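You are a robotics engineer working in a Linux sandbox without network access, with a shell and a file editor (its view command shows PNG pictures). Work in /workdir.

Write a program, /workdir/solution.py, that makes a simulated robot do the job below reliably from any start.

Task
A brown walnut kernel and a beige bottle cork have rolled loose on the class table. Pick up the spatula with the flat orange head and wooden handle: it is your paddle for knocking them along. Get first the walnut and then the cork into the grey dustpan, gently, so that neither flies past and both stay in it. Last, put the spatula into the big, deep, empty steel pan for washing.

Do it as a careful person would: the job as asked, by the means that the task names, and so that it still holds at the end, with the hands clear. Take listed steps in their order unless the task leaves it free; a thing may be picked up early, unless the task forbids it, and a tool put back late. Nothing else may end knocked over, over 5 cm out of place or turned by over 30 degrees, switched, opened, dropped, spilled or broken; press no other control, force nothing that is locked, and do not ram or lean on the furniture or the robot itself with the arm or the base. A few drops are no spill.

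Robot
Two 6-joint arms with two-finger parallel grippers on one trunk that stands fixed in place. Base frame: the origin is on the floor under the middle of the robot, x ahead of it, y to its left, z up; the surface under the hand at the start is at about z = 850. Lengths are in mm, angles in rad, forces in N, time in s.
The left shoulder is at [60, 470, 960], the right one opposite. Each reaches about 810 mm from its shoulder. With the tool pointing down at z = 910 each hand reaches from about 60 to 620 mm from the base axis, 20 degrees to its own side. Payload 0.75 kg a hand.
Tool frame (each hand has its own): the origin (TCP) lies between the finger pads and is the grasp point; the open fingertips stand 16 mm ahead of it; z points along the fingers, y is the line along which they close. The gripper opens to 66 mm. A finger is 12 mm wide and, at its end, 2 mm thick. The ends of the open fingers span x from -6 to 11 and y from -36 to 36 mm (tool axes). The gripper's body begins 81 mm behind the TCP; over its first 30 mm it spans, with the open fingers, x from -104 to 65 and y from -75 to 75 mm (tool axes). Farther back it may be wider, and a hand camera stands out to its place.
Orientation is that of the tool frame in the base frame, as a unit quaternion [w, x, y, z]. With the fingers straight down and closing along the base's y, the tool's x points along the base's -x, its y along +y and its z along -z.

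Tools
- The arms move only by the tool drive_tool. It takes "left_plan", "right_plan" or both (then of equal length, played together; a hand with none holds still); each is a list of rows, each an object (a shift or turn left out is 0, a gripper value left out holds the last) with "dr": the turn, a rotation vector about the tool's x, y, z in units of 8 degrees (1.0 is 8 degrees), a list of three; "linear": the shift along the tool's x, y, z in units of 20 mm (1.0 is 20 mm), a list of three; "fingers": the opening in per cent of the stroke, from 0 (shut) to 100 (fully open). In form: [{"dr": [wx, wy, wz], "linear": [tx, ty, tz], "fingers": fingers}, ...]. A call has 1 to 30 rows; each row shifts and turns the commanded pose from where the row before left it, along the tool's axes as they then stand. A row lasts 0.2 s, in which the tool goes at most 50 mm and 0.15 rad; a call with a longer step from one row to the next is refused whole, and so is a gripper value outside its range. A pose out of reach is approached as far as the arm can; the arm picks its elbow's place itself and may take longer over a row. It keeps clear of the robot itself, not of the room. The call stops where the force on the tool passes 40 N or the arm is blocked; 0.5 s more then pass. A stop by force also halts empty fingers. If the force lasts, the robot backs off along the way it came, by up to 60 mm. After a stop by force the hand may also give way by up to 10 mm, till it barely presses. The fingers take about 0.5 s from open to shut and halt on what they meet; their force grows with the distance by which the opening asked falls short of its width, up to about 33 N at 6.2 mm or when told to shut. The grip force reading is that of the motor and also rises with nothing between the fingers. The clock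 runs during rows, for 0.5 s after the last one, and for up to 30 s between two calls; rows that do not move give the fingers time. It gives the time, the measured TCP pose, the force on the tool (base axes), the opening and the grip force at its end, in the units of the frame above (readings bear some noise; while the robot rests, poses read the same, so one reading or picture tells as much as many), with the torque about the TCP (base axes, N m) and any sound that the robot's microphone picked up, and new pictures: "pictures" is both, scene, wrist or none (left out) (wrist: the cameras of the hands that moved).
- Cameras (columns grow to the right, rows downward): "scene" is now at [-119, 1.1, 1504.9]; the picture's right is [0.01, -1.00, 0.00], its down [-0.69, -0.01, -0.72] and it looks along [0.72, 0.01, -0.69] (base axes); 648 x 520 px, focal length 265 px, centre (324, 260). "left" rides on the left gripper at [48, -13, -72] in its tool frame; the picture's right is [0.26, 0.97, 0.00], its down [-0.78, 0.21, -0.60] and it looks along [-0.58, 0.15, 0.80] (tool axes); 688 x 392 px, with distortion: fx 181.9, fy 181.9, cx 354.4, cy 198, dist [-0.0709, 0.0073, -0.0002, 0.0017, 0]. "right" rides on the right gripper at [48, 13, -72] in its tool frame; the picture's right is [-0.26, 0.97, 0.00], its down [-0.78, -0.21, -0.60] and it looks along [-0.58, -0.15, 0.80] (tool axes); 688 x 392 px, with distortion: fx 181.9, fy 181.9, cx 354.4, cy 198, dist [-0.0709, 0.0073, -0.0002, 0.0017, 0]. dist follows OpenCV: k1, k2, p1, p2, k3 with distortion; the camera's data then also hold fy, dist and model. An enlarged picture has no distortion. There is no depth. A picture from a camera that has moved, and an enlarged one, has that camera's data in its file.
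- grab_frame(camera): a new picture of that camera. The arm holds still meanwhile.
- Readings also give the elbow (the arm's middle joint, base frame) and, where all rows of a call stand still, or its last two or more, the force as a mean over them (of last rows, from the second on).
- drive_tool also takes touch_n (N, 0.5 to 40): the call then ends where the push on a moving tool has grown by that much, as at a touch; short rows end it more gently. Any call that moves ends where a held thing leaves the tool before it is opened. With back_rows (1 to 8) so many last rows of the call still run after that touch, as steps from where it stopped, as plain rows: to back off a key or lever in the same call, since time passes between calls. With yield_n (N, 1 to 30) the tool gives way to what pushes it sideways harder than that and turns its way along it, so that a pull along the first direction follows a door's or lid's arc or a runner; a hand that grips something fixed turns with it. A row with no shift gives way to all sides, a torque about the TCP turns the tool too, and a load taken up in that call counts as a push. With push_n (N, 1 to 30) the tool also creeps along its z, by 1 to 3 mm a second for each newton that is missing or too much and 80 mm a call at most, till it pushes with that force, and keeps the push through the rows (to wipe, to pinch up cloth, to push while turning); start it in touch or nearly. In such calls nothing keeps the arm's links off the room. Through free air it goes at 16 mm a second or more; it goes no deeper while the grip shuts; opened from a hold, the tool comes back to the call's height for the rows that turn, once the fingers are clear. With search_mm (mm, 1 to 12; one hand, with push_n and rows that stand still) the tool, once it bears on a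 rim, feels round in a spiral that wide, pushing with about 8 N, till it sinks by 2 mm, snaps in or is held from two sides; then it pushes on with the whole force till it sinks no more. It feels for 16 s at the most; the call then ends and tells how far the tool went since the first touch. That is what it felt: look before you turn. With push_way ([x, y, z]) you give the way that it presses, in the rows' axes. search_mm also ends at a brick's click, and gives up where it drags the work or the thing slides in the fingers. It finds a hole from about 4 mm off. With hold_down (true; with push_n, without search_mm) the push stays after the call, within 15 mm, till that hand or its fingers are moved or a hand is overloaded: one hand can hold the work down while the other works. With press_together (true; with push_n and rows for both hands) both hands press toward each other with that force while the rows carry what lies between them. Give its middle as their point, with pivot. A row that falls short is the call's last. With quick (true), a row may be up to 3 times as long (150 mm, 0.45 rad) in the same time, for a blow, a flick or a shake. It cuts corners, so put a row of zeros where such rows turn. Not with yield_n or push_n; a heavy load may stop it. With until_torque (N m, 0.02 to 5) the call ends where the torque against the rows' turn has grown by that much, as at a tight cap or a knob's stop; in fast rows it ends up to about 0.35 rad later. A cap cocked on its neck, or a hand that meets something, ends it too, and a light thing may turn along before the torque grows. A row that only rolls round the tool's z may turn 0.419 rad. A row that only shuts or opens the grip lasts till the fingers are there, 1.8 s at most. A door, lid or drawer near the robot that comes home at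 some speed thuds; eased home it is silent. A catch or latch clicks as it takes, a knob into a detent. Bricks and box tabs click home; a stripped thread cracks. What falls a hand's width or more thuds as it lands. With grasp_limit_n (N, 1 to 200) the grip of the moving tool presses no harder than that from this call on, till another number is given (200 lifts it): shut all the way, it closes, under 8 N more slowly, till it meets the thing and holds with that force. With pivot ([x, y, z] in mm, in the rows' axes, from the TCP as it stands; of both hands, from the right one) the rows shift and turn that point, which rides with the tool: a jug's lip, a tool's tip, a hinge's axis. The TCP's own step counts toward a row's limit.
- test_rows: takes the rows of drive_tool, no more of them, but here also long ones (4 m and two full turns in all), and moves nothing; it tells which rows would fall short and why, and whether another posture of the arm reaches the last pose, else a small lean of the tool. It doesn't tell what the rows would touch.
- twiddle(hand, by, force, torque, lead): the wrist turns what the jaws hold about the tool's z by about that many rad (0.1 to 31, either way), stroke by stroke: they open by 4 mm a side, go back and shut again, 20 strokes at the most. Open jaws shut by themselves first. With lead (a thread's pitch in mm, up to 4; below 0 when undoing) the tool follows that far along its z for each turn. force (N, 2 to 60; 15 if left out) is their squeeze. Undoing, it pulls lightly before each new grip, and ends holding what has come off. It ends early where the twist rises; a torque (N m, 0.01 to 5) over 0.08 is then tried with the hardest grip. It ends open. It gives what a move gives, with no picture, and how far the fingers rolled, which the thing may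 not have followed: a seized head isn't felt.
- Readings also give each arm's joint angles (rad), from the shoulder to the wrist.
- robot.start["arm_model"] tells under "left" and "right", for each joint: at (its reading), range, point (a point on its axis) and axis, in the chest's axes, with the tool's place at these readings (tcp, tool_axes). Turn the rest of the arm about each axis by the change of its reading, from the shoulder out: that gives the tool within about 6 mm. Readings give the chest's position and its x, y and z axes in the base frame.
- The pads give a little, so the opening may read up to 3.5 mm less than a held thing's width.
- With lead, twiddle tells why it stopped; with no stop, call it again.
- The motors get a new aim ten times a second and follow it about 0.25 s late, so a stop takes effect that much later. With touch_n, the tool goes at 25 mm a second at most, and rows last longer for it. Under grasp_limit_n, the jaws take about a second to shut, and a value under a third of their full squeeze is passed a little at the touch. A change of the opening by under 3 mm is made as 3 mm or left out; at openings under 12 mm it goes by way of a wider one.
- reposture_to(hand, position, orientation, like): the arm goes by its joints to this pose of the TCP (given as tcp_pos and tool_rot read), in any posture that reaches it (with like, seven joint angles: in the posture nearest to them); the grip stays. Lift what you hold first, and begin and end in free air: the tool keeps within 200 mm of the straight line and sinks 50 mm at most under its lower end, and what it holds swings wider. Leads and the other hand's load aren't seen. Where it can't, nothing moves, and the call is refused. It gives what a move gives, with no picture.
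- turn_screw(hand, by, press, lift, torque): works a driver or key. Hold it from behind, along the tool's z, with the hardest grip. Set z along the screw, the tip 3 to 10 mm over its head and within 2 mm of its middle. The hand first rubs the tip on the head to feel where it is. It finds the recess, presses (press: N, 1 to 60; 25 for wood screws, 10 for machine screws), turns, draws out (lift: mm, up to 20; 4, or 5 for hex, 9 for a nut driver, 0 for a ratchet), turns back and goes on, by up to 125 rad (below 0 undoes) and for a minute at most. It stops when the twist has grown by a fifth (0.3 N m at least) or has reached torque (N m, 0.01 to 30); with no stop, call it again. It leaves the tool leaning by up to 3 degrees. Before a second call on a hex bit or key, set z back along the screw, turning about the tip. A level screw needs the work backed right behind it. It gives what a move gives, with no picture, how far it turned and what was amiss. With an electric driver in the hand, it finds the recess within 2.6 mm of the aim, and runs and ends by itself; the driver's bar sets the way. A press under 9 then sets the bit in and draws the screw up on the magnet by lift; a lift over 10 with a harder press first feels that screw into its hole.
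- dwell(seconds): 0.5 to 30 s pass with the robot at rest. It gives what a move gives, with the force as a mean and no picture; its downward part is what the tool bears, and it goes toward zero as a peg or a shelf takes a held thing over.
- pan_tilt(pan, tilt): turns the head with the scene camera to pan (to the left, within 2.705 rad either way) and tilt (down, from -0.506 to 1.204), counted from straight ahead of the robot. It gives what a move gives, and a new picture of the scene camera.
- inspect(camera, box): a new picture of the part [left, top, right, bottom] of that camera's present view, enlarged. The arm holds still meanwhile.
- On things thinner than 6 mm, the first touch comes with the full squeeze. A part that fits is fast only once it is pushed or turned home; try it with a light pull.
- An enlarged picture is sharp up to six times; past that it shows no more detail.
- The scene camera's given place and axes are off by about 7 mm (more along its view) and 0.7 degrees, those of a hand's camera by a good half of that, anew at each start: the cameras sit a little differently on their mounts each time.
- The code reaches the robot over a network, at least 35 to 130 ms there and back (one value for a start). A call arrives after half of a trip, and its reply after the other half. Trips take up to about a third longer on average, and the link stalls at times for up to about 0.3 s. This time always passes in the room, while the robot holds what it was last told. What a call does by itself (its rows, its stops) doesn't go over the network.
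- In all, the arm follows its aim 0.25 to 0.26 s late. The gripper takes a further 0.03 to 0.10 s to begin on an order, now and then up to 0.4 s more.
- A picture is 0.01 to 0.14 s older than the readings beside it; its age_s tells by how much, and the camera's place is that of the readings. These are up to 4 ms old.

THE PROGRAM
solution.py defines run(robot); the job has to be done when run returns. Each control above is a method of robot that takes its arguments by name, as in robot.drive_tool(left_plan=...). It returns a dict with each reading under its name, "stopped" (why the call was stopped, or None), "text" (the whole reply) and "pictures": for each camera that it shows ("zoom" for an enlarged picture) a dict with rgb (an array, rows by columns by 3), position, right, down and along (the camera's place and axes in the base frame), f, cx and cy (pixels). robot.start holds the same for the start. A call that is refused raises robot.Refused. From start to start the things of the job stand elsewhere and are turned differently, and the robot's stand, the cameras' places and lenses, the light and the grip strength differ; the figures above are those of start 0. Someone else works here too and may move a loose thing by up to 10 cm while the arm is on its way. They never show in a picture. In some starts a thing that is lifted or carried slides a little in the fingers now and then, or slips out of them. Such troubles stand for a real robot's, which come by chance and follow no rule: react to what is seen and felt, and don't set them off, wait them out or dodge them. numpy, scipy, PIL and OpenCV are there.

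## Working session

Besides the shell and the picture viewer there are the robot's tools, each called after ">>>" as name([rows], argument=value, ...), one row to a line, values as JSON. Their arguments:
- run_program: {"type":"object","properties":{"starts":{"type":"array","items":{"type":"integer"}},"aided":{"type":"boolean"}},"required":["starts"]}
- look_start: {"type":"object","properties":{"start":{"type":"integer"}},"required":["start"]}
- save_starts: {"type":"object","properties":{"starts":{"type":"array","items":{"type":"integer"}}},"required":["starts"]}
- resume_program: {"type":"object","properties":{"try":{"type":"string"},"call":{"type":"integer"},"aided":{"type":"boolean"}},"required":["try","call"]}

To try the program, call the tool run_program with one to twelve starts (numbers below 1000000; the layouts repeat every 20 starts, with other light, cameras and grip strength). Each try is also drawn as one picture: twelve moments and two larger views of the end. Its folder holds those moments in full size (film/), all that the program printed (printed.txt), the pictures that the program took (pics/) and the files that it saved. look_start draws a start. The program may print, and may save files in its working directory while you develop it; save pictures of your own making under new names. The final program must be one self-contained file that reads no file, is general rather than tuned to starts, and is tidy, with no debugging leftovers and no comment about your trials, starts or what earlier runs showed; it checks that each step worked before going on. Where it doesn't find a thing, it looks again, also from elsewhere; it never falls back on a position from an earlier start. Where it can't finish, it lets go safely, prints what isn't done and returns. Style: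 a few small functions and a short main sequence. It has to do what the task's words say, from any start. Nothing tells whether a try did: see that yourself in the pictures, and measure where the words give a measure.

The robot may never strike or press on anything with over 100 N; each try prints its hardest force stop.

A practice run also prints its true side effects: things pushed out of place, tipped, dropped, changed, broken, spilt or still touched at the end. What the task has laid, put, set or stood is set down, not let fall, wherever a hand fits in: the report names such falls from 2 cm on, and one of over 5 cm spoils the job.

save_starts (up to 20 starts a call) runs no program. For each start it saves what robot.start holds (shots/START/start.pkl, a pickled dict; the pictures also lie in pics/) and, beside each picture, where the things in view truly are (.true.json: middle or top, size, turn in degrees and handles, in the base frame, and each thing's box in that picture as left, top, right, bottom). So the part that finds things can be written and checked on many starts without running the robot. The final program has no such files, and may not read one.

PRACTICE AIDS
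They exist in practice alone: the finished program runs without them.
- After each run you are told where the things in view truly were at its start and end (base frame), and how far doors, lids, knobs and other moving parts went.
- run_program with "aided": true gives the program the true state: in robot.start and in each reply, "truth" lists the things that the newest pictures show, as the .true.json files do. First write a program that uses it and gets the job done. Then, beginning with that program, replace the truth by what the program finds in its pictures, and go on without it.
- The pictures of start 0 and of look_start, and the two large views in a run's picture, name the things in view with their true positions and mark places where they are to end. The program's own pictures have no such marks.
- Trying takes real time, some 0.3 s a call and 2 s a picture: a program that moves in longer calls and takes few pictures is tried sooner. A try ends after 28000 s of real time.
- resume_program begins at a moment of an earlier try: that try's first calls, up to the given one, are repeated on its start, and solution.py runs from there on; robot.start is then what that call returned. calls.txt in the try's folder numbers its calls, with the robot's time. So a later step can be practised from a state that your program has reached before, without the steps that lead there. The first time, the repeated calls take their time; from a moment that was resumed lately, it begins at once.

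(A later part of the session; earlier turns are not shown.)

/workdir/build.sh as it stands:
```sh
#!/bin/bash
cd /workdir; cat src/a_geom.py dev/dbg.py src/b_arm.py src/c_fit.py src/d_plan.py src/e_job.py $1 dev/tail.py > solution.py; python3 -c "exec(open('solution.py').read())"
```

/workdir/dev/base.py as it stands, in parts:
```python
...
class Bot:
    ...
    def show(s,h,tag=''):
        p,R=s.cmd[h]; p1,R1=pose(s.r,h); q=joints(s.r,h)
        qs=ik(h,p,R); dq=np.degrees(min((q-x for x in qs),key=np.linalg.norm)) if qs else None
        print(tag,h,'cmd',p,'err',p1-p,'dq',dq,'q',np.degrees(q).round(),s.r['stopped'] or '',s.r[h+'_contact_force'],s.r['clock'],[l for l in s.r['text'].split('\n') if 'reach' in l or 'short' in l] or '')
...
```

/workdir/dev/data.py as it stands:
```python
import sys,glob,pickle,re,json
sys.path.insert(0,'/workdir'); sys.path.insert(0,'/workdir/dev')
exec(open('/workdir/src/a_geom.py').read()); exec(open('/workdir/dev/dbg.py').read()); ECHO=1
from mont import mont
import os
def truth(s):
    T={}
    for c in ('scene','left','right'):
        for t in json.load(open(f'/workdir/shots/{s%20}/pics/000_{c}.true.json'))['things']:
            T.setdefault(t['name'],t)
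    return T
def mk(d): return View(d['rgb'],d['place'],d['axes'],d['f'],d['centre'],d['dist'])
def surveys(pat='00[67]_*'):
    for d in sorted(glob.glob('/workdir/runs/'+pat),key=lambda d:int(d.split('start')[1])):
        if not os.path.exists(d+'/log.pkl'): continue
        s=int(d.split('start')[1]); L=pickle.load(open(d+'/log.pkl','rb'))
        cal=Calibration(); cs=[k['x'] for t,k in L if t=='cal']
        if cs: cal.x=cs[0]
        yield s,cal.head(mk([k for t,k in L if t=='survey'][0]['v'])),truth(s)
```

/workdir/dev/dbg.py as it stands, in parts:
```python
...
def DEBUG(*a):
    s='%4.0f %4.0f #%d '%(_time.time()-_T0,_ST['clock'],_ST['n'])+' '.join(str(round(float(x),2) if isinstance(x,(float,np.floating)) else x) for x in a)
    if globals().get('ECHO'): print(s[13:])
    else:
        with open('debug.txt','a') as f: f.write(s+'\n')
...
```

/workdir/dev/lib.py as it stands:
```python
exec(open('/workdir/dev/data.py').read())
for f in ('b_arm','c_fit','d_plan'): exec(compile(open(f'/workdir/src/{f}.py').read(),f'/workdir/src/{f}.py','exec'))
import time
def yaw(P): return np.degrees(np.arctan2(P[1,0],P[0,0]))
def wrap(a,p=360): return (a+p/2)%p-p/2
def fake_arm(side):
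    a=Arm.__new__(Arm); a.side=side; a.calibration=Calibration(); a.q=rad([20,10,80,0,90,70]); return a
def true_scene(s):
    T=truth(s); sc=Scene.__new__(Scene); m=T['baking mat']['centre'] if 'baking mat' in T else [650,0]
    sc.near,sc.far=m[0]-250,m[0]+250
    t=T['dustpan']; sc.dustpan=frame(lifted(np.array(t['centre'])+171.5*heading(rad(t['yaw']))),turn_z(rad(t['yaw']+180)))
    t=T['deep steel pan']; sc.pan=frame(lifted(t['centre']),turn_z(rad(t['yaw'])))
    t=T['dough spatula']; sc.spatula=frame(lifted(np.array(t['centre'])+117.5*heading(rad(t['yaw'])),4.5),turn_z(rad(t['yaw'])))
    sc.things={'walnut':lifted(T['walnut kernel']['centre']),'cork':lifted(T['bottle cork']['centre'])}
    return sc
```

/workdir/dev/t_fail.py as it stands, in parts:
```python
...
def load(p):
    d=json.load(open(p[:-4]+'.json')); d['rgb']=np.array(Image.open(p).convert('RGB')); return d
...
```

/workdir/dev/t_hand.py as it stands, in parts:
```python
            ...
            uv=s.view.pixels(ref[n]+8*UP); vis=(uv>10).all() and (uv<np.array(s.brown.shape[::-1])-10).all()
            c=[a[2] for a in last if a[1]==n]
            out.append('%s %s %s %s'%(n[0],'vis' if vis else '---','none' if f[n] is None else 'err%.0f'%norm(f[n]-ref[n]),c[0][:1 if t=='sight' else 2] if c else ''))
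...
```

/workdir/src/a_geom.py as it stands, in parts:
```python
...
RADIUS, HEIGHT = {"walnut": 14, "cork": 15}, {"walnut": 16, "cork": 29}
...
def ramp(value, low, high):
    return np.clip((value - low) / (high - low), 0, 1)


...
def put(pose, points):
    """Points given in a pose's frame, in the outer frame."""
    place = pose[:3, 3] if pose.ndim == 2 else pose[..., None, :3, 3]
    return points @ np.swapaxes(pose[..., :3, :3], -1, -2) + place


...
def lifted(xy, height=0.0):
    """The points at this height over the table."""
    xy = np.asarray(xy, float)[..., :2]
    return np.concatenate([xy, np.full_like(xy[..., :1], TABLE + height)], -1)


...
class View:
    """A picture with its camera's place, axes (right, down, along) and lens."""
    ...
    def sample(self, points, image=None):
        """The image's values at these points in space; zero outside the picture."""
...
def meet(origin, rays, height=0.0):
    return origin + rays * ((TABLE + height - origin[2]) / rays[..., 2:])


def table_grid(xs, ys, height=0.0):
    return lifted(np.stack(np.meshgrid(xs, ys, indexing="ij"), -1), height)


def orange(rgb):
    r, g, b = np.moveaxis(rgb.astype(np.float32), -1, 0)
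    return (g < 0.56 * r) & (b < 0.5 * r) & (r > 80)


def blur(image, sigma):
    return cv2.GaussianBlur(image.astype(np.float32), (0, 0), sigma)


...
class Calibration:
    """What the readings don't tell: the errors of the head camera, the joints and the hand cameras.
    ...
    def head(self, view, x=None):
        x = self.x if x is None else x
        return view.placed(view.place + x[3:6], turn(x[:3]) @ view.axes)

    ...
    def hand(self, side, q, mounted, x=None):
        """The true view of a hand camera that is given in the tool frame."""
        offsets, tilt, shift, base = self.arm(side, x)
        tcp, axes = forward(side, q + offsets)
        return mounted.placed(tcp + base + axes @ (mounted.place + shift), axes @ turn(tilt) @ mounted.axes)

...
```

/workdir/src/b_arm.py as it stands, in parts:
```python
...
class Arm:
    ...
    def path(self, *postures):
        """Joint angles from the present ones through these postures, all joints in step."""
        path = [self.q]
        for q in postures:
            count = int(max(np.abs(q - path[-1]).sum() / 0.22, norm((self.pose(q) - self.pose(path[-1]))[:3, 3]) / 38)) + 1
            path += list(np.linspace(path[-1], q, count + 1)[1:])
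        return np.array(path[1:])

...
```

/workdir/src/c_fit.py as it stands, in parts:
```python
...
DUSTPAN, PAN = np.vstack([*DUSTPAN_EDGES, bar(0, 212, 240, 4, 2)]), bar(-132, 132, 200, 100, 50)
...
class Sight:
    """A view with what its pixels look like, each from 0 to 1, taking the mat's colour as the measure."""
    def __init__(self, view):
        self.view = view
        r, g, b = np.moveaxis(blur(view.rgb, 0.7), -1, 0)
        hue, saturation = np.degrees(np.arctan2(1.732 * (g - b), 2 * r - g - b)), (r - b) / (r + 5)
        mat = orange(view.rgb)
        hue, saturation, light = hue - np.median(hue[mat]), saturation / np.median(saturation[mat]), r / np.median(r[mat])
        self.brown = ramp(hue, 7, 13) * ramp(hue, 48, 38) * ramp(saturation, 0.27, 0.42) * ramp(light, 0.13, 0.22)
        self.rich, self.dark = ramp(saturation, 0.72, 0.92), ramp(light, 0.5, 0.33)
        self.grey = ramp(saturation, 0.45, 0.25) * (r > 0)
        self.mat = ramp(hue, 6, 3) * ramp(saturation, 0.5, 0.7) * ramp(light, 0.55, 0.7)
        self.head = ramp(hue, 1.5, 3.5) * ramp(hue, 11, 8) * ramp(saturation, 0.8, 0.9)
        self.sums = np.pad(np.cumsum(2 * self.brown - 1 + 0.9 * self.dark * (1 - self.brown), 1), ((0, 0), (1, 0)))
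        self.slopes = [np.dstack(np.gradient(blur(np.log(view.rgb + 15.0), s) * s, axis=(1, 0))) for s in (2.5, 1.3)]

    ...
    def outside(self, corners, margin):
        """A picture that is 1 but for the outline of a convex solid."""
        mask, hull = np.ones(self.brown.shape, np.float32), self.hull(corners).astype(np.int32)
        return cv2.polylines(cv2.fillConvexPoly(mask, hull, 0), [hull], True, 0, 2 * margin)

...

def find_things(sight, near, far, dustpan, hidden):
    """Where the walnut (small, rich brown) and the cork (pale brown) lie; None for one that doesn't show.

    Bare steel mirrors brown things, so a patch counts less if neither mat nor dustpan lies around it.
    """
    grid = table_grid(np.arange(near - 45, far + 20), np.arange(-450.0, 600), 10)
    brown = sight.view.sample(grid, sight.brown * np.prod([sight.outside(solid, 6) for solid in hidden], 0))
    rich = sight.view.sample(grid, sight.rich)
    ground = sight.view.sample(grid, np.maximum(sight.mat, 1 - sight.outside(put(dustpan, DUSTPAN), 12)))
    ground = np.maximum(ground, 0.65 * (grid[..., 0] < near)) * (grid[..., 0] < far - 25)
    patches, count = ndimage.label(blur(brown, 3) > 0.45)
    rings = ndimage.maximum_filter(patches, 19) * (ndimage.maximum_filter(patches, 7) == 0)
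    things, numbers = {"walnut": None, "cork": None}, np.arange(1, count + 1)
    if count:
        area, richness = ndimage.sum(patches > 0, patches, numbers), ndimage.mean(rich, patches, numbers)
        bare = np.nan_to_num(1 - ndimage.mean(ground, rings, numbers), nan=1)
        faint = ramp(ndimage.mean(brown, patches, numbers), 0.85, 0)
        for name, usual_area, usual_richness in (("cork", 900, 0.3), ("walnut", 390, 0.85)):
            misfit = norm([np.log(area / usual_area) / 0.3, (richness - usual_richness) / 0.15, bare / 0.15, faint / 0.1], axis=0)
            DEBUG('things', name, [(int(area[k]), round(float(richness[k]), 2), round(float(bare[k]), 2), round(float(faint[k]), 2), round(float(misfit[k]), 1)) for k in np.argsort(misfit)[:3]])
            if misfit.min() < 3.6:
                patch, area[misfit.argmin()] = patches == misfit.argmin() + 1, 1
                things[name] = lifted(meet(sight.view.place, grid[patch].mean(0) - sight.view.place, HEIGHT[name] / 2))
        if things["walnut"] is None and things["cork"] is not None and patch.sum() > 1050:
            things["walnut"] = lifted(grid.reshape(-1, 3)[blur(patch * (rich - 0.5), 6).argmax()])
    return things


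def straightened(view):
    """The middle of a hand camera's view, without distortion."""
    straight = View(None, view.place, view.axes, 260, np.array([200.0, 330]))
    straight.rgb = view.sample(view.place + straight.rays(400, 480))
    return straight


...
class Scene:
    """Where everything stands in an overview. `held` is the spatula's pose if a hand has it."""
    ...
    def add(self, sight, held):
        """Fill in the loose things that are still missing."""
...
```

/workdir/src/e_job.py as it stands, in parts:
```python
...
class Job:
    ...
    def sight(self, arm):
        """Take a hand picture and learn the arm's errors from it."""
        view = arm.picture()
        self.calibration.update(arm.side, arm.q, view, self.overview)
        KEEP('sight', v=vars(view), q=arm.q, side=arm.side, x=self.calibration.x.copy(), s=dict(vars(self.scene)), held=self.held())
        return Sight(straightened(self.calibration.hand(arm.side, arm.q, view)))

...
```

```bash
cd /workdir && cat > dev/t_feat.py <<'E'
import sys; sys.path.insert(0,'dev')
import lib
from lib import *
import pickle,re
lib.DEBUG=lambda *a:None
def feats(s,p):
    grid=table_grid(p[0]+np.arange(-40,40.),p[1]+np.arange(-40,40.),10)
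    br=s.view.sample(grid,s.brown); lab,n=ndimage.label(blur(br,3)>0.45)
    if not n: return None
    c=[np.hypot(*(np.array(m)-40)) for m in ndimage.center_of_mass(lab>0,lab,range(1,n+1))]
    k=np.argmin(c)
    if c[k]>15: return None
    m=lab==k+1; core=blur(br,3)*m>0.75
    if core.sum()<10: return None
    rgb=s.view.sample(grid,s.view.rgb.astype(np.float32)); mat=np.median(s.view.rgb[orange(s.view.rgb)],0)
    r,g,b=rgb[core].mean(0); ray=p-s.view.place
    return np.array([m.sum(),np.hypot(*ray[:2])/abs(ray[2]),(r-b)/(r+5)/((mat[0]-mat[2])/(mat[0]+5)),r/mat[0],np.log(b/r)-np.log(mat[2]/mat[0]),np.log(g/r)-np.log(mat[1]/mat[0]),s.view.sample(grid,s.rich)[m].mean()])
np.set_printoptions(precision=2)
rows=[]
for s_,v,T in surveys():
    s=Sight(v); sc=Scene(v,None)
    rows.append(('S%d'%s_,[feats(s,sc.things[n]) for n in('walnut','cork')]))
for r in ['runs/010_start129','runs/010_start121','runs/010_start125']:
    seen=set()
    for t,k in pickle.load(open(r+'/log.pkl','rb')):
        if t=='scene': K=k
        if t not in('scene','sight') or (t=='sight' and k['n']>60): continue
        key=tuple((np.array([K['s']['things'][n] for n in('walnut','cork')]).ravel()/25).round())
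        if t=='scene' and key in seen: continue
        seen.add(key)
        cal=Calibration(); cal.x=k['x']; v=View(**k['v'])
        s=Sight(cal.head(v) if t=='scene' else straightened(cal.hand(k['side'],k['q'],v)))
        rows.append((r[-3:]+t[:2]+str(k['n']),[feats(s,K['s']['things'][n]) for n in('walnut','cork')]))
for n,f in rows:
    if any(x is not None for x in f): print(n,*['-' if x is None else '%4d t%.1f s%.2f l%.2f b%.2f g%.2f r%.2f'%tuple(x) for x in f],sep=' | ')
E
python3 dev/t_feat.py
```

```text
S20 |  264 t0.9 s1.00 l0.56 b-0.07 g0.40 r0.98 |  741 t1.0 s0.66 l0.73 b0.74 g0.57 r0.29
S21 |  405 t0.8 s0.97 l0.70 b0.05 g0.40 r1.00 |  776 t0.9 s0.68 l0.76 b0.67 g0.54 r0.27
S22 |  413 t0.8 s0.93 l0.69 b0.21 g0.47 r0.98 |  712 t0.9 s0.70 l0.67 b0.81 g0.58 r0.19
S23 |  388 t0.7 s0.93 l0.71 b0.19 g0.44 r0.98 |  761 t0.9 s0.68 l0.72 b0.71 g0.55 r0.39
S24 |  257 t0.8 s1.00 l0.61 b-0.05 g0.42 r0.75 |  815 t0.9 s0.76 l0.64 b0.48 g0.52 r0.41
S25 |  385 t0.8 s0.93 l0.72 b0.20 g0.45 r0.99 |  856 t1.0 s0.61 l0.72 b0.83 g0.60 r0.27
S26 |  399 t0.8 s0.96 l0.62 b0.10 g0.43 r0.98 |  767 t1.0 s0.72 l0.67 b0.79 g0.54 r0.27
S27 |  325 t0.9 s0.87 l0.60 b0.30 g0.43 r0.67 |  795 t1.1 s0.74 l0.65 b0.58 g0.50 r0.33
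S28 |  489 t1.1 s1.02 l0.66 b-0.10 g0.40 r1.00 |  879 t1.0 s0.72 l0.69 b0.60 g0.51 r0.38
S29 |  321 t0.7 s0.91 l0.62 b0.23 g0.41 r0.88 |  723 t0.7 s0.59 l0.70 b0.90 g0.60 r0.24
S30 |  554 t0.7 s0.91 l0.66 b0.22 g0.47 r0.84 |  913 t1.0 s0.72 l0.64 b0.61 g0.52 r0.26
S31 |  449 t0.7 s1.10 l0.62 b-0.39 g0.38 r1.00 |  870 t0.9 s0.62 l0.76 b0.72 g0.56 r0.29
S32 |  398 t0.8 s0.94 l0.63 b0.10 g0.41 r0.94 |  758 t1.1 s0.69 l0.69 b0.58 g0.52 r0.28
S33 |  287 t0.7 s0.91 l0.61 b0.21 g0.42 r0.93 |  583 t0.8 s0.79 l0.59 b0.47 g0.48 r0.30
S34 |  328 t1.0 s1.09 l0.50 b-0.41 g0.34 r0.99 |  938 t1.1 s0.62 l0.73 b0.71 g0.55 r0.22
S35 |  354 t0.9 s0.89 l0.71 b0.33 g0.47 r0.92 |  875 t1.1 s0.65 l0.79 b0.88 g0.60 r0.19
S36 |  454 t0.7 s1.06 l0.65 b-0.20 g0.36 r0.99 |  737 t1.0 s0.71 l0.74 b0.55 g0.49 r0.29
S37 |  417 t0.8 s0.94 l0.71 b0.16 g0.46 r0.99 |  670 t1.0 s0.56 l0.80 b0.95 g0.64 r0.26
S38 |  220 t0.8 s0.95 l0.65 b0.11 g0.44 r0.76 |  656 t0.7 s0.81 l0.60 b0.46 g0.48 r0.25
S39 |  417 t0.9 s0.97 l0.74 b0.08 g0.45 r1.00 |  806 t1.0 s0.73 l0.79 b0.70 g0.57 r0.38
129sc5 |  299 t0.8 s0.92 l0.64 b0.26 g0.41 r0.91 |  641 t0.7 s0.61 l0.86 b0.95 g0.62 r0.27
129si7 |  259 t0.2 s0.91 l0.61 b0.23 g0.42 r0.96 |  409 t0.3 s0.55 l0.82 b0.95 g0.62 r0.04
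129si9 | - |  240 t0.2 s0.59 l0.78 b0.87 g0.60 r0.02
129si32 |  138 t0.1 s0.96 l0.65 b0.11 g0.40 r0.99 | 2742 t0.4 s0.80 l0.75 b0.52 g0.49 r0.46
129sc51 |  425 t0.8 s0.99 l0.62 b-0.04 g0.42 r1.00 |  656 t0.7 s0.62 l0.84 b0.94 g0.63 r0.26
129sc92 |  293 t1.0 s0.97 l0.56 b0.04 g0.44 r0.70 |  639 t0.7 s0.61 l0.85 b0.96 g0.62 r0.26
129sc113 |  326 t1.0 s0.97 l0.56 b0.02 g0.45 r0.66 |  713 t0.7 s0.74 l0.70 b0.73 g0.56 r0.38
129sc130 |  317 t1.0 s0.98 l0.58 b-0.00 g0.43 r0.67 |  723 t0.8 s0.75 l0.69 b0.70 g0.54 r0.42
129sc147 |  309 t1.0 s0.97 l0.57 b0.03 g0.44 r0.67 |  697 t0.9 s0.74 l0.74 b0.73 g0.54 r0.40
129sc172 |  311 t1.0 s0.96 l0.56 b0.07 g0.45 r0.64 |  842 t0.9 s0.73 l0.75 b0.75 g0.56 r0.38
129sc196 |  548 t1.0 s0.95 l0.58 b0.14 g0.42 r0.71 |  771 t1.0 s0.67 l0.88 b0.86 g0.60 r0.20
129sc231 |  543 t1.0 s0.95 l0.57 b0.13 g0.42 r0.71 | 1192 t1.1 s0.62 l0.76 b0.94 g0.63 r0.12
121sc5 |  387 t0.8 s0.93 l0.76 b0.20 g0.42 r0.97 |  714 t0.9 s0.68 l0.78 b0.71 g0.54 r0.25
121si7 |  297 t0.3 s0.90 l0.70 b0.27 g0.41 r0.93 |  312 t0.6 s0.57 l0.78 b0.91 g0.58 r0.03
121si9 |  227 t0.2 s0.87 l0.75 b0.32 g0.42 r0.87 |  266 t0.1 s0.58 l0.87 b0.83 g0.58 r0.00
121si12 | - |  326 t0.4 s0.56 l0.87 b0.95 g0.61 r0.01
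121si20 |  195 t0.6 s0.84 l0.72 b0.34 g0.41 r0.76 |  348 t0.5 s0.50 l0.90 b0.86 g0.58 r0.15
121si23 |  173 t1.0 s0.95 l0.65 b0.11 g0.37 r0.72 | -
121si38 |  300 t0.2 s0.89 l0.69 b0.29 g0.42 r0.92 |  293 t0.5 s0.58 l0.79 b0.89 g0.58 r0.04
121sc101 |  424 t0.7 s0.96 l0.72 b0.10 g0.43 r0.99 |  751 t0.9 s0.67 l0.78 b0.72 g0.55 r0.24
121sc121 |  326 t0.8 s0.91 l0.68 b0.24 g0.43 r0.91 |  745 t0.9 s0.68 l0.78 b0.71 g0.55 r0.24
121sc147 |  241 t0.8 s0.97 l0.62 b0.04 g0.42 r0.63 |  755 t0.9 s0.68 l0.78 b0.71 g0.55 r0.24
121sc175 |  245 t0.8 s0.95 l0.63 b0.10 g0.42 r0.63 |  751 t0.9 s0.68 l0.78 b0.71 g0.55 r0.24
121sc206 |  400 t0.8 s0.85 l0.67 b0.37 g0.46 r0.52 |  752 t0.9 s0.68 l0.78 b0.69 g0.55 r0.24
121sc246 |  377 t1.0 s0.90 l0.56 b0.23 g0.44 r0.38 |  760 t0.9 s0.68 l0.78 b0.69 g0.54 r0.23
121sc275 |  399 t1.0 s0.89 l0.59 b0.27 g0.45 r0.38 |  728 t0.8 s0.67 l0.80 b0.72 g0.54 r0.24
121sc340 |  367 t1.0 s0.92 l0.56 b0.19 g0.44 r0.39 |  748 t0.8 s0.67 l0.79 b0.72 g0.54 r0.26
121sc360 |  383 t1.0 s0.91 l0.58 b0.22 g0.44 r0.37 |  747 t0.8 s0.70 l0.74 b0.66 g0.53 r0.28
121sc388 |  380 t1.0 s0.91 l0.57 b0.20 g0.45 r0.40 | 1074 t0.9 s0.63 l0.78 b0.78 g0.57 r0.18
121sc445 |  334 t1.0 s0.95 l0.56 b0.10 g0.43 r0.47 | 1080 t1.0 s0.62 l0.71 b0.79 g0.59 r0.13
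125sc5 |  366 t0.8 s0.90 l0.75 b0.22 g0.43 r0.94 |  869 t1.0 s0.65 l0.71 b0.68 g0.56 r0.33
125si7 |  307 t0.6 s0.91 l0.69 b0.19 g0.40 r0.97 | -
125si9 |  264 t0.1 s0.92 l0.72 b0.17 g0.37 r0.97 |  310 t0.4 s0.55 l0.80 b0.77 g0.55 r0.09
125si12 | - |  477 t0.6 s0.58 l0.85 b0.79 g0.56 r0.07
125sc18 |  356 t0.8 s0.90 l0.75 b0.23 g0.45 r0.93 |  846 t1.0 s0.64 l0.72 b0.69 g0.57 r0.32
125si47 | - | 1022 t2.6 s0.75 l0.58 b0.38 g0.41 r0.34
```

```bash
cd /workdir && python3 - <<'E'
s=open('src/c_fit.py').read()
a=s.index('def find_things'); b=s.index('def straightened')
s=s[:a]+'''def find_things(sight, near, far, dustpan, hidden):
    """Where the walnut (small, rich brown) and the cork (pale brown) lie; None for one that doesn't show.

    Bare steel mirrors brown things, so a patch counts less if neither mat nor dustpan lies around it.
    """
    grid, eye = table_grid(np.arange(near - 45, far + 20), np.arange(-450.0, 600), 10), sight.view.place
    brown = blur(sight.view.sample(grid, sight.brown * np.prod([sight.outside(solid, 6) for solid in hidden], 0)), 3)
    rich = sight.view.sample(grid, sight.rich)
    ground = sight.view.sample(grid, np.maximum(sight.mat, 1 - sight.outside(put(dustpan, DUSTPAN), 12)))
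    ground = np.maximum(ground, 0.65 * (grid[..., 0] < near)) * (grid[..., 0] < far - 25)
    patches = ndimage.label(brown > 0.45)[0]
    rings = ndimage.maximum_filter(patches, 19) * (ndimage.maximum_filter(patches, 7) == 0)
    things, least = {"walnut": None, "cork": None}, {"walnut": 3.6, "cork": 3.6}
    for number in np.unique(patches[brown > 0.75]):
        patch = patches == number
        ray = grid[patch].mean(0) - eye
        slant, richness = norm(ray[:2] / ray[2]), rich[patch & (brown > 0.75)].mean()
        bare = 1 - ground[rings == number].sum() / (np.sum(rings == number) + 1)
        misfits = {"walnut": norm([np.log(patch.sum() / (260 + 110 * slant)) / 0.28, (richness - 0.95) / 0.07, bare / 0.15]),
                   "cork": norm([np.log(patch.sum() / (280 + 560 * slant)) / 0.28, (richness - 0.66) / 0.08, bare / 0.15])}
        name = min(misfits, key=misfits.get)
        DEBUG('things', name, patch.sum(), richness, bare, misfits[name]) if misfits[name] < 4.5 else None
        if misfits[name] < least[name]:
            things[name], least[name] = lifted(meet(eye, ray, HEIGHT[name] / 2)), misfits[name]
            if name == "cork" and things["walnut"] is None and patch.sum() > 420 + 700 * slant:     # the two may touch
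                things["walnut"] = lifted(grid.reshape(-1, 3)[blur(patch * (rich - 0.75), 6).argmax()])
    return things


'''+s[b:]
s=s.replace("self.rich, self.dark = ramp(saturation, 0.72, 0.92), ramp(light, 0.5, 0.33)","self.rich, self.dark = saturation, ramp(light, 0.5, 0.33)")
open('src/c_fit.py','w').write(s)
E
sed -i "s/c=\[a\[2\] for a in last if a\[1\]==n\]/c=[[np.round(a[2:],2).tolist() for a in last if a[1]==n]]/" dev/t_hand.py; python3 dev/t_hand.py runs/010_start129 runs/010_start121 > /tmp/o.txt; grep sight /tmp/o.txt | grep -E "err|\[\[" | cut -c1-150; grep scene /tmp/o.txt | awk 'NR%4==0' | cut -c1-200; cat > dev/t_scene.py <<'E'
import sys; sys.path.insert(0,'dev')
import lib
from lib import *
last=[]
lib.DEBUG=lambda *a:last.append(a)
for s,v,T in surveys():
    last.clear(); t=time.time(); sc=Scene(v,None); t=time.time()-t; ts=true_scene(s)
    print(s,'t%.1f'%t,[round(norm(sc.things[n]-ts.things[n])) for n in sc.things],round(norm((sc.spatula-ts.spatula)[:3,3])),[(a[1][0],round(a[-1],1)) for a in last if a[0]=='things'])
E
python3 dev/t_scene.py
```

```text
sight 7 l w vis err3 [[262.0, 0.92, 0.01, 0.51]] | c vis err3 [[409.0, 0.57, 0.01, 1.21]]
sight 9 l w --- none [] | c vis err5 [[242.0, 0.61, 0.11, 2.16]]
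sight 32 l w vis err5 [[137.0, 0.97, 0.38, 3.52]] | c vis none []
sight 115 l w --- none [] | c vis err1 [[235.0, 0.54, 0.39, 3.26]]
sight 132 l w --- none [] | c vis none [[212.0, 0.48, 0.42, 3.9]]
sight 249 r w vis err4 [[704.0, 0.88, 0.0, 2.34]] | c vis err3 [[1208.0, 0.55, 0.0, 1.45]]
sight 252 r w vis none [] | c vis err4 [[792.0, 0.79, 0.0, 2.23]]
sight 7 l w vis err4 [[296.0, 0.91, 0.01, 0.52]] | c vis none [[314.0, 0.59, 0.45, 3.9]]
sight 9 l w vis err5 [[226.0, 0.88, 0.01, 1.23]] | c vis err5 [[263.0, 0.6, 0.01, 1.37]]
sight 12 l w --- none [] | c vis err5 [[326.0, 0.57, 0.1, 2.01]]
sight 20 r w vis err7 [[194.0, 0.85, 0.03, 2.32]] | c vis err8 [[349.0, 0.52, 0.13, 2.6]]
sight 23 r w vis err9 [[170.0, 0.99, 0.16, 3.1]] | c vis none []
sight 38 l w vis err4 [[298.0, 0.9, 0.0, 0.73]] | c vis none [[286.0, 0.59, 0.4, 3.68]]
sight 71 l w --- err504 [] | c --- err498 [[3330.0, 0.62, 0.23, 2.24]]
sight 124 l w vis none [] | c vis err0 [[438.0, 0.64, 0.06, 1.7]]
sight 150 l w vis none [] | c vis err0 [[395.0, 0.61, 0.06, 1.86]]
sight 178 l w vis none [] | c vis err0 [[384.0, 0.61, 0.05, 1.83]]
sight 209 l w vis none [] | c vis err1 [[392.0, 0.6, 0.05, 1.79]]
sight 250 l w vis none [] | c vis none [[139.0, 0.53, 0.41, 4.27]]
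sight 279 l w vis err1 [[324.0, 0.82, 0.0, 1.86]] | c vis none []
sight 363 l w vis err1 [[359.0, 0.84, 0.0, 1.62]] | c vis none []
sight 447 l w vis none [] | c vis none [[2122.0, 0.74, 0.3, 3.73]]
scene 51  w vis err0 [[425.0, 1.0, 0.0, 1.01]] | c vis err0 [[831.0, 0.4, 0.33, 3.99], [1009.0, 0.41, 0.3, 3.83]]
scene 147  w vis err0 [[300.0, 0.98, 0.0, 0.87]] | c vis err0 [[1064.0, 0.4, 0.28, 4.02], [871.0, 0.42, 0.29, 3.6]]
scene 245  w vis err0 [[545.0, 0.96, 0.0, 1.34]] | c vis err0 [[1013.0, 0.4, 0.27, 3.93], [992.0, 0.4, 0.27, 3.82]]
scene 5  w vis err0 [[389.0, 0.93, 0.0, 0.49]] | c vis err0 [[539.0, 0.42, 0.36, 4.0], [723.0, 0.71, 0.01, 0.68]]
scene 41  w vis err0 [[397.0, 0.93, 0.0, 0.57]] | c vis err0 [[733.0, 0.71, 0.01, 0.71]]
scene 121  w vis err0 [[321.0, 0.92, 0.01, 0.46]] | c vis err0 [[746.0, 0.71, 0.01, 0.68]]
scene 246  w vis err0 [[379.0, 0.91, 0.0, 0.54]] | c vis err0 [[926.0, 0.44, 0.51, 4.48], [368.0, 0.42, 0.33, 4.43]]
scene 322  w vis err0 [[376.0, 0.92, 0.0, 0.45]] | c vis err0 [[730.0, 0.7, 0.01, 0.55]]
scene 399  w vis err0 [[395.0, 0.91, 0.0, 0.61]] | c vis err0 [[550.0, 0.42, 0.32, 3.85], [374.0, 0.43, 0.32, 4.31]]
20 t2.0 [8, 6] 7 [('w', np.float64(1.7)), ('c', np.float64(0.9))]
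21 t2.3 [9, 6] 9 [('w', np.float64(0.8)), ('c', np.float64(0.8))]
22 t2.0 [8, 7] 5 [('w', np.float64(0.6)), ('c', np.float64(0.8))]
23 t2.0 [2, 4] 4 [('w', np.float64(0.4)), ('c', np.float64(1.1))]
24 t1.9 [4, 4] 3 [('w', np.float64(1.8)), ('c', np.float64(1.8))]
25 t1.9 [1, 2] 1 [('w', np.float64(0.3)), ('c', np.float64(0.1))]
26 t1.9 [11, 12] 5 [('w', np.float64(0.6)), ('c', np.float64(1.1))]
27 t2.0 [4, 3] 3 [('w', np.float64(0.8)), ('c', np.float64(1.6))]
28 t1.9 [8, 7] 4 [('c', np.float64(1.3)), ('w', np.float64(1.7))]
29 t2.0 [7, 4] 6 [('c', np.float64(0.4)), ('w', np.float64(0.4))]
30 t1.9 [7, 6] 2 [('w', np.float64(2.1)), ('c', np.float64(1.1))]
31 t2.0 [4, 4] 4 [('w', np.float64(2.5)), ('c', np.float64(0.4))]
32 t1.9 [3, 9] 6 [('w', np.float64(0.6)), ('c', np.float64(1.2))]
33 t1.9 [5, 4] 4 [('w', np.float64(0.7)), ('c', np.float64(2.2))]
34 t1.8 [3, 4] 5 [('w', np.float64(3.2)), ('c', np.float64(0.4))]
35 t1.5 [6, 6] 3 [('w', np.float64(0.4)), ('c', np.float64(0.2))]
36 t1.6 [5, 1] 2 [('w', np.float64(2.1)), ('c', np.float64(1.1))]
37 t2.4 [5, 3] 1 [('w', np.float64(0.6)), ('c', np.float64(1.1))]
38 t2.6 [1, 2] 6 [('c', np.float64(2.2)), ('w', np.float64(1.7))]
39 t2.5 [9, 6] 7 [('w', np.float64(0.8)), ('c', np.float64(1.5))]
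```

```bash
cd /workdir && ls && wc -l src/*.py dev/*.py && cat src/a_geom.py
```

```text
build.sh
dev
pics
runs
shots
solution.py
src
start0
tools_truth.py
v
   269 src/a_geom.py
   133 src/b_arm.py
   290 src/c_fit.py
   174 src/d_plan.py
   327 src/e_job.py
    86 dev/base.py
    19 dev/data.py
    49 dev/dbg.py
    34 dev/e1.py
    33 dev/e2.py
    16 dev/e3.py
    62 dev/e4.py
    12 dev/e5.py
    82 dev/e6.py
    25 dev/fit1.py
    15 dev/lib.py
    13 dev/mont.py
    25 dev/reg0.py
    66 dev/reg1.py
    11 dev/sheet.py
    19 dev/t_all.py
    11 dev/t_alpha.py
    20 dev/t_cal.py
    17 dev/t_fail.py
    35 dev/t_feat.py
    14 dev/t_grasp.py
    23 dev/t_hand.py
     8 dev/t_ph.py
    20 dev/t_push.py
     8 dev/t_scene.py
    11 dev/t_seat.py
    19 dev/t_seat2.py
     5 dev/tail.py
  1951 total
from copy import copy
from itertools import cycle, product

import cv2
import numpy as np
from numpy.linalg import inv, norm
from scipy import ndimage
from scipy.optimize import least_squares, minimize
from scipy.spatial.transform import Rotation

rad = np.radians
UP = np.array([0.0, 0.0, 1.0])
TABLE = 851.0                                   # top of the mat
RADIUS, HEIGHT = {"walnut": 14, "cork": 15}, {"walnut": 16, "cork": 29}

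# The arms: shoulders, link lengths, joint ranges, and how far a joint lags when it runs up or down.
SIDE = {"left": -1, "right": 1}
SHOULDER = {"left": np.array([60.0, 470, 960]), "right": np.array([60.0, -470, 960])}
UPPER_ARM, FOREARM, HAND, CRANK = 305.9, 300.0, 199.8, 0.1974
Q_LOW, Q_HIGH = rad([-100, -95, 25, -168, 12, -168]), rad([120, 66, 170, 168, 121, 168])
LAG_UP, LAG_DOWN = rad([-0.15, -0.6, -0.45, -0.3, -0.1, -0.2]), rad([0.15, 1.7, 0.55, 0.4, 0.55, 0.2])


class Trouble(Exception):
    """A step of the job could not be done."""


# ---------------------------------------------------------------- geometry

def ramp(value, low, high):
    return np.clip((value - low) / (high - low), 0, 1)


def turn(vector):
    return Rotation.from_rotvec(vector).as_matrix()


def turn_y(angle):
    return turn(np.multiply.outer(angle, [0, 1.0, 0]))


def turn_z(angle):
    return turn(np.multiply.outer(angle, UP))


def heading(angle):
    return np.stack([np.cos(angle), np.sin(angle), np.zeros_like(angle, float)], -1)


def frame(place, axes=np.eye(3)):
    """A pose as a 4 x 4 matrix, or many."""
    pose = np.zeros(np.broadcast_shapes(np.shape(place)[:-1], axes.shape[:-2]) + (4, 4))
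    pose[..., :3, :3], pose[..., :3, 3], pose[..., 3, 3] = axes, place, 1
    return pose


def put(pose, points):
    """Points given in a pose's frame, in the outer frame."""
    place = pose[:3, 3] if pose.ndim == 2 else pose[..., None, :3, 3]
    return points @ np.swapaxes(pose[..., :3, :3], -1, -2) + place


def raised(pose, height):
    return frame(height * UP) @ pose


def between(start, goal, count):
    """Evenly spaced poses from after the start to the goal."""
    s, spin = np.arange(1, count + 1)[:, None] / count, Rotation.from_matrix(start[:3, :3].T @ goal[:3, :3]).as_rotvec()
    return frame(start[:3, 3] + s * (goal - start)[:3, 3], start[:3, :3] @ turn(s * spin))


def lifted(xy, height=0.0):
    """The points at this height over the table."""
    xy = np.asarray(xy, float)[..., :2]
    return np.concatenate([xy, np.full_like(xy[..., :1], TABLE + height)], -1)


def forward(side, q):
    """TCP and tool axes for six joint angles."""
    s = SIDE[side]
    swing = turn_z(s * q[0])
    fore = swing @ turn_y(q[1] + q[2])
    axes = fore @ turn_z(s * q[3]) @ turn_y(q[4]) @ turn_z(s * q[5])
    elbow = SHOULDER[side] + UPPER_ARM * (swing @ turn_y(q[1] + CRANK))[:, 2]
    return elbow + FOREARM * fore[:, 2] + HAND * axes[:, 2], axes


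def inverse(side, tcp, axes):
    """Joint angles (elbow up, wrist unflipped) for one or many poses; NaN beyond reach."""
    s = SIDE[side]
    w = tcp - HAND * axes[..., 2] - SHOULDER[side]
    d = norm(w, axis=-1)
    swing, lean = np.arctan2(w[..., 1], w[..., 0]), np.arccos(w[..., 2] / d)
    with np.errstate(invalid="ignore"):
        upper = lean - np.arccos((UPPER_ARM ** 2 + d * d - FOREARM ** 2) / (2 * UPPER_ARM * d)) - CRANK
        fore = lean + np.arccos((FOREARM ** 2 + d * d - UPPER_ARM ** 2) / (2 * FOREARM * d))
    fz = heading(swing) * np.sin(fore)[..., None] + UP * np.cos(fore)[..., None]
    fy = heading(swing + np.pi / 2)
    mx, my, mz = ((v[..., None] * axes).sum(-2) for v in (np.cross(fy, fz), fy, fz))
    return np.stack([s * swing, upper, fore - upper, s * np.arctan2(my[..., 2], mx[..., 2]),
                     np.arccos(np.clip(mz[..., 2], -1, 1)), s * np.arctan2(mz[..., 1], -mz[..., 0])], -1)


def joint_room(q):
    """Distance to the nearest end of a joint's range; negative where the pose can't be taken."""
    return np.nan_to_num(np.minimum(q - Q_LOW, Q_HIGH - q), nan=-1).min(-1)


# ---------------------------------------------------------------- cameras

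class View:
    """A picture with its camera's place, axes (right, down, along) and lens."""

    def __init__(self, rgb, place, axes, f, centre, dist=None):
        self.rgb, self.place, self.axes, self.f, self.centre, self.dist = rgb, place, axes, f, centre, dist

    @classmethod
    def of(cls, picture):
        axes = Rotation.from_matrix(np.column_stack([picture[k] for k in ("right", "down", "along")])).as_matrix()
        return cls(picture["rgb"], np.array(picture["position"], float), axes, picture["f"],
                   np.array([picture["cx"], picture["cy"]]) - 0.5, picture.get("dist"))

    def placed(self, place, axes):
        return View(self.rgb, place, axes, self.f, self.centre, self.dist)

    def pixels(self, points):
        d = (points - self.place) @ self.axes
        depth = np.where(d[..., 2] > 0.35 * norm(d, axis=-1), d[..., 2], np.nan)
        x, y = d[..., 0] / depth, d[..., 1] / depth
        if self.dist is not None:
            k1, k2, p1, p2, k3 = self.dist
            r2 = x * x + y * y
            g = 1 + r2 * (k1 + r2 * (k2 + r2 * k3))
            x, y = x * g + 2 * p1 * x * y + p2 * (r2 + 2 * x * x), y * g + p1 * (r2 + 2 * y * y) + 2 * p2 * x * y
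        return np.nan_to_num(np.stack([x, y], -1) * self.f + self.centre, nan=-1e4)

    def rays(self, columns, rows):
        """The ray of each pixel of an undistorted picture of this size."""
        xy = (np.stack(np.meshgrid(np.arange(columns), np.arange(rows)), -1) - self.centre) / self.f
        return np.concatenate([xy, np.ones_like(xy[..., :1])], -1) @ self.axes.T

    def sample(self, points, image=None):
        """The image's values at these points in space; zero outside the picture."""
        image = self.rgb if image is None else image
        uv = self.pixels(points).astype(np.float32)
        flat = uv.reshape(-1, uv.shape[-2], 2)
        values = cv2.remap(image, flat[..., 0], flat[..., 1], cv2.INTER_LINEAR)
        return values.reshape(uv.shape[:-1] + image.shape[2:])


def meet(origin, rays, height=0.0):
    return origin + rays * ((TABLE + height - origin[2]) / rays[..., 2:])


def table_grid(xs, ys, height=0.0):
    return lifted(np.stack(np.meshgrid(xs, ys, indexing="ij"), -1), height)


def orange(rgb):
    r, g, b = np.moveaxis(rgb.astype(np.float32), -1, 0)
    return (g < 0.56 * r) & (b < 0.5 * r) & (r > 80)


def blur(image, sigma):
    return cv2.GaussianBlur(image.astype(np.float32), (0, 0), sigma)


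def mat_print(rgb):
    """The white print on the mat in a top view, and where the mat shows."""
    box = np.ones((7, 7), np.uint8)
    mat = cv2.erode(cv2.morphologyEx(orange(rgb).astype(np.uint8), cv2.MORPH_CLOSE, box), box)
    white = np.log(rgb[..., 1:].sum(-1, dtype=np.float32) + 8) * mat
    fine, coarse = (blur(white, s) / (blur(mat, s) + 1e-3) for s in (1, 4))
    return (fine - coarse) * mat, mat


def match_print(seen, known, grid, reach, half):
    """Patches of the print in one top view, where they lie in the other, and how sharply."""
    (a, a_mat), (b, b_mat) = seen, known
    edge, found = half + reach, []
    for i in range(edge, a.shape[0] - edge, half):
        for j in range(edge, a.shape[1] - edge, half):
            patch = np.s_[i - half:i + half, j - half:j + half]
            if a_mat[patch].mean() < 0.5 or b_mat[patch].mean() < 0.4:
                continue
            s = cv2.matchTemplate(b[i - edge:i + edge, j - edge:j + edge], a[patch], cv2.TM_CCORR_NORMED)
            m, n = np.unravel_index(s.argmax(), s.shape)
            if s[m, n] < 0.35 or min(m, n) == 0 or max(m, n) == 2 * reach:
                continue
            p = s[m - 1:m + 2, n - 1:n + 2].astype(float)
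            cross = (p[0, 2] + p[2, 0] - p[0, 0] - p[2, 2]) / 4
            bend = np.array([[2 * p[1, 1] - p[0, 1] - p[2, 1], cross], [cross, 2 * p[1, 1] - p[1, 0] - p[1, 2]]])
            sharp, ways = np.linalg.eigh(bend)
            if sharp[0] > 1e-4:
                fraction = np.linalg.solve(bend, [p[2, 1] - p[0, 1], p[1, 2] - p[1, 0]]) / 2
                shift = np.clip(fraction, -1, 1) + [m - reach, n - reach]
                found.append((grid[i, j], grid[i, j] + [*shift, 0], (ways * np.sqrt(sharp / sharp[1])).T * s[m, n]))
    return [np.array(column) for column in zip(*found)]


class Calibration:
    """What the readings don't tell: the errors of the head camera, the joints and the hand cameras.

    They are estimated, picture by picture, from the print on the mat as head and hands see it.
    For each arm: joint offsets, the play in the present posture, the camera's mount, the shoulder's place.
    """
    ARM_SPREAD = np.r_[rad([1.2, 1.2, 1.2, 2.5, 2.5, 2.5]), rad([0.15, 0.12, 0.15, 0.4, 0.3, 0.3]),
                       rad([0.35] * 3), [3.0] * 3, [2.0] * 3]
    GRID = table_grid(np.arange(190.0, 910), np.arange(-500.0, 620))

    def __init__(self):
        spread = np.r_[rad([0.6] * 3), [6.0] * 3, self.ARM_SPREAD, self.ARM_SPREAD]
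        self.x, self.cov, self.pictures = np.zeros(len(spread)), np.diag(spread ** 2), {"left": 0, "right": 0}

    @staticmethod
    def start(side):
        return 6 if side == "left" else 27

    def head(self, view, x=None):
        x = self.x if x is None else x
        return view.placed(view.place + x[3:6], turn(x[:3]) @ view.axes)

    def arm(self, side, x=None):
        """Joint offsets, camera turn, camera shift and shoulder shift."""
        a = (self.x if x is None else x)[self.start(side):]
        return a[:6] + a[6:12], a[12:15], a[15:18], a[18:21]

    def hand(self, side, q, mounted, x=None):
        """The true view of a hand camera that is given in the tool frame."""
        offsets, tilt, shift, base = self.arm(side, x)
        tcp, axes = forward(side, q + offsets)
        return mounted.placed(tcp + base + axes @ (mounted.place + shift), axes @ turn(tilt) @ mounted.axes)

    def update(self, side, q, mounted, overview):
        """Learn from one hand picture; False if the print wasn't recognised in it."""
        play = self.start(side) + np.arange(6, 12)
        mean, cov = self.x.copy(), self.cov.copy()
        mean[play], cov[play], cov[:, play] = 0, 0, 0
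        cov[play, play] = self.ARM_SPREAD[6:12] ** 2
        root, z = np.linalg.cholesky(cov), np.zeros(len(mean))
        wide = [(50, 45, (12, 5, 2))] if self.pictures[side] < 3 else []
        for reach, half, scales in wide + [(14, 30, (3, 1)), (4, 25, (0.6,))]:
            x = mean + root @ z
            head, hand = self.head(overview, x), self.hand(side, q, mounted, x)
            found = match_print(mat_print(hand.sample(self.GRID)), mat_print(head.sample(self.GRID)), self.GRID, reach, half)
            if not found or len(found[0]) < 12:
                return False
            rays = (found[0] - hand.place) @ hand.axes, (found[1] - head.place) @ head.axes

            def misfit(z):
                views = self.hand(side, q, mounted, mean + root @ z), self.head(overview, mean + root @ z)
                a, b = (meet(v.place, r @ v.axes.T)[:, :2] for v, r in zip(views, rays))
                return np.einsum("nij,nj->ni", found[2], a - b)

            def cost(z, scale):
                e = misfit(z)
                return np.r_[(e / np.sqrt(0.4 * scale ** 2 + 0.4 * (e ** 2).sum(1, keepdims=True))).ravel(), z]

            for scale in scales:
                fit = least_squares(cost, z, args=(scale,), max_nfev=12)
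                z = fit.x
        good = norm(misfit(z), axis=1) < 0.6
        DEBUG('sight', side, good.sum(), len(good), round(z @ z, 1))
        if good.sum() < 25 or good.mean() < 0.55:
            return False
        self.x, self.cov = mean + root @ z, root @ inv(fit.jac.T @ fit.jac) @ root.T
        self.pictures[side] += 1
        return True
```

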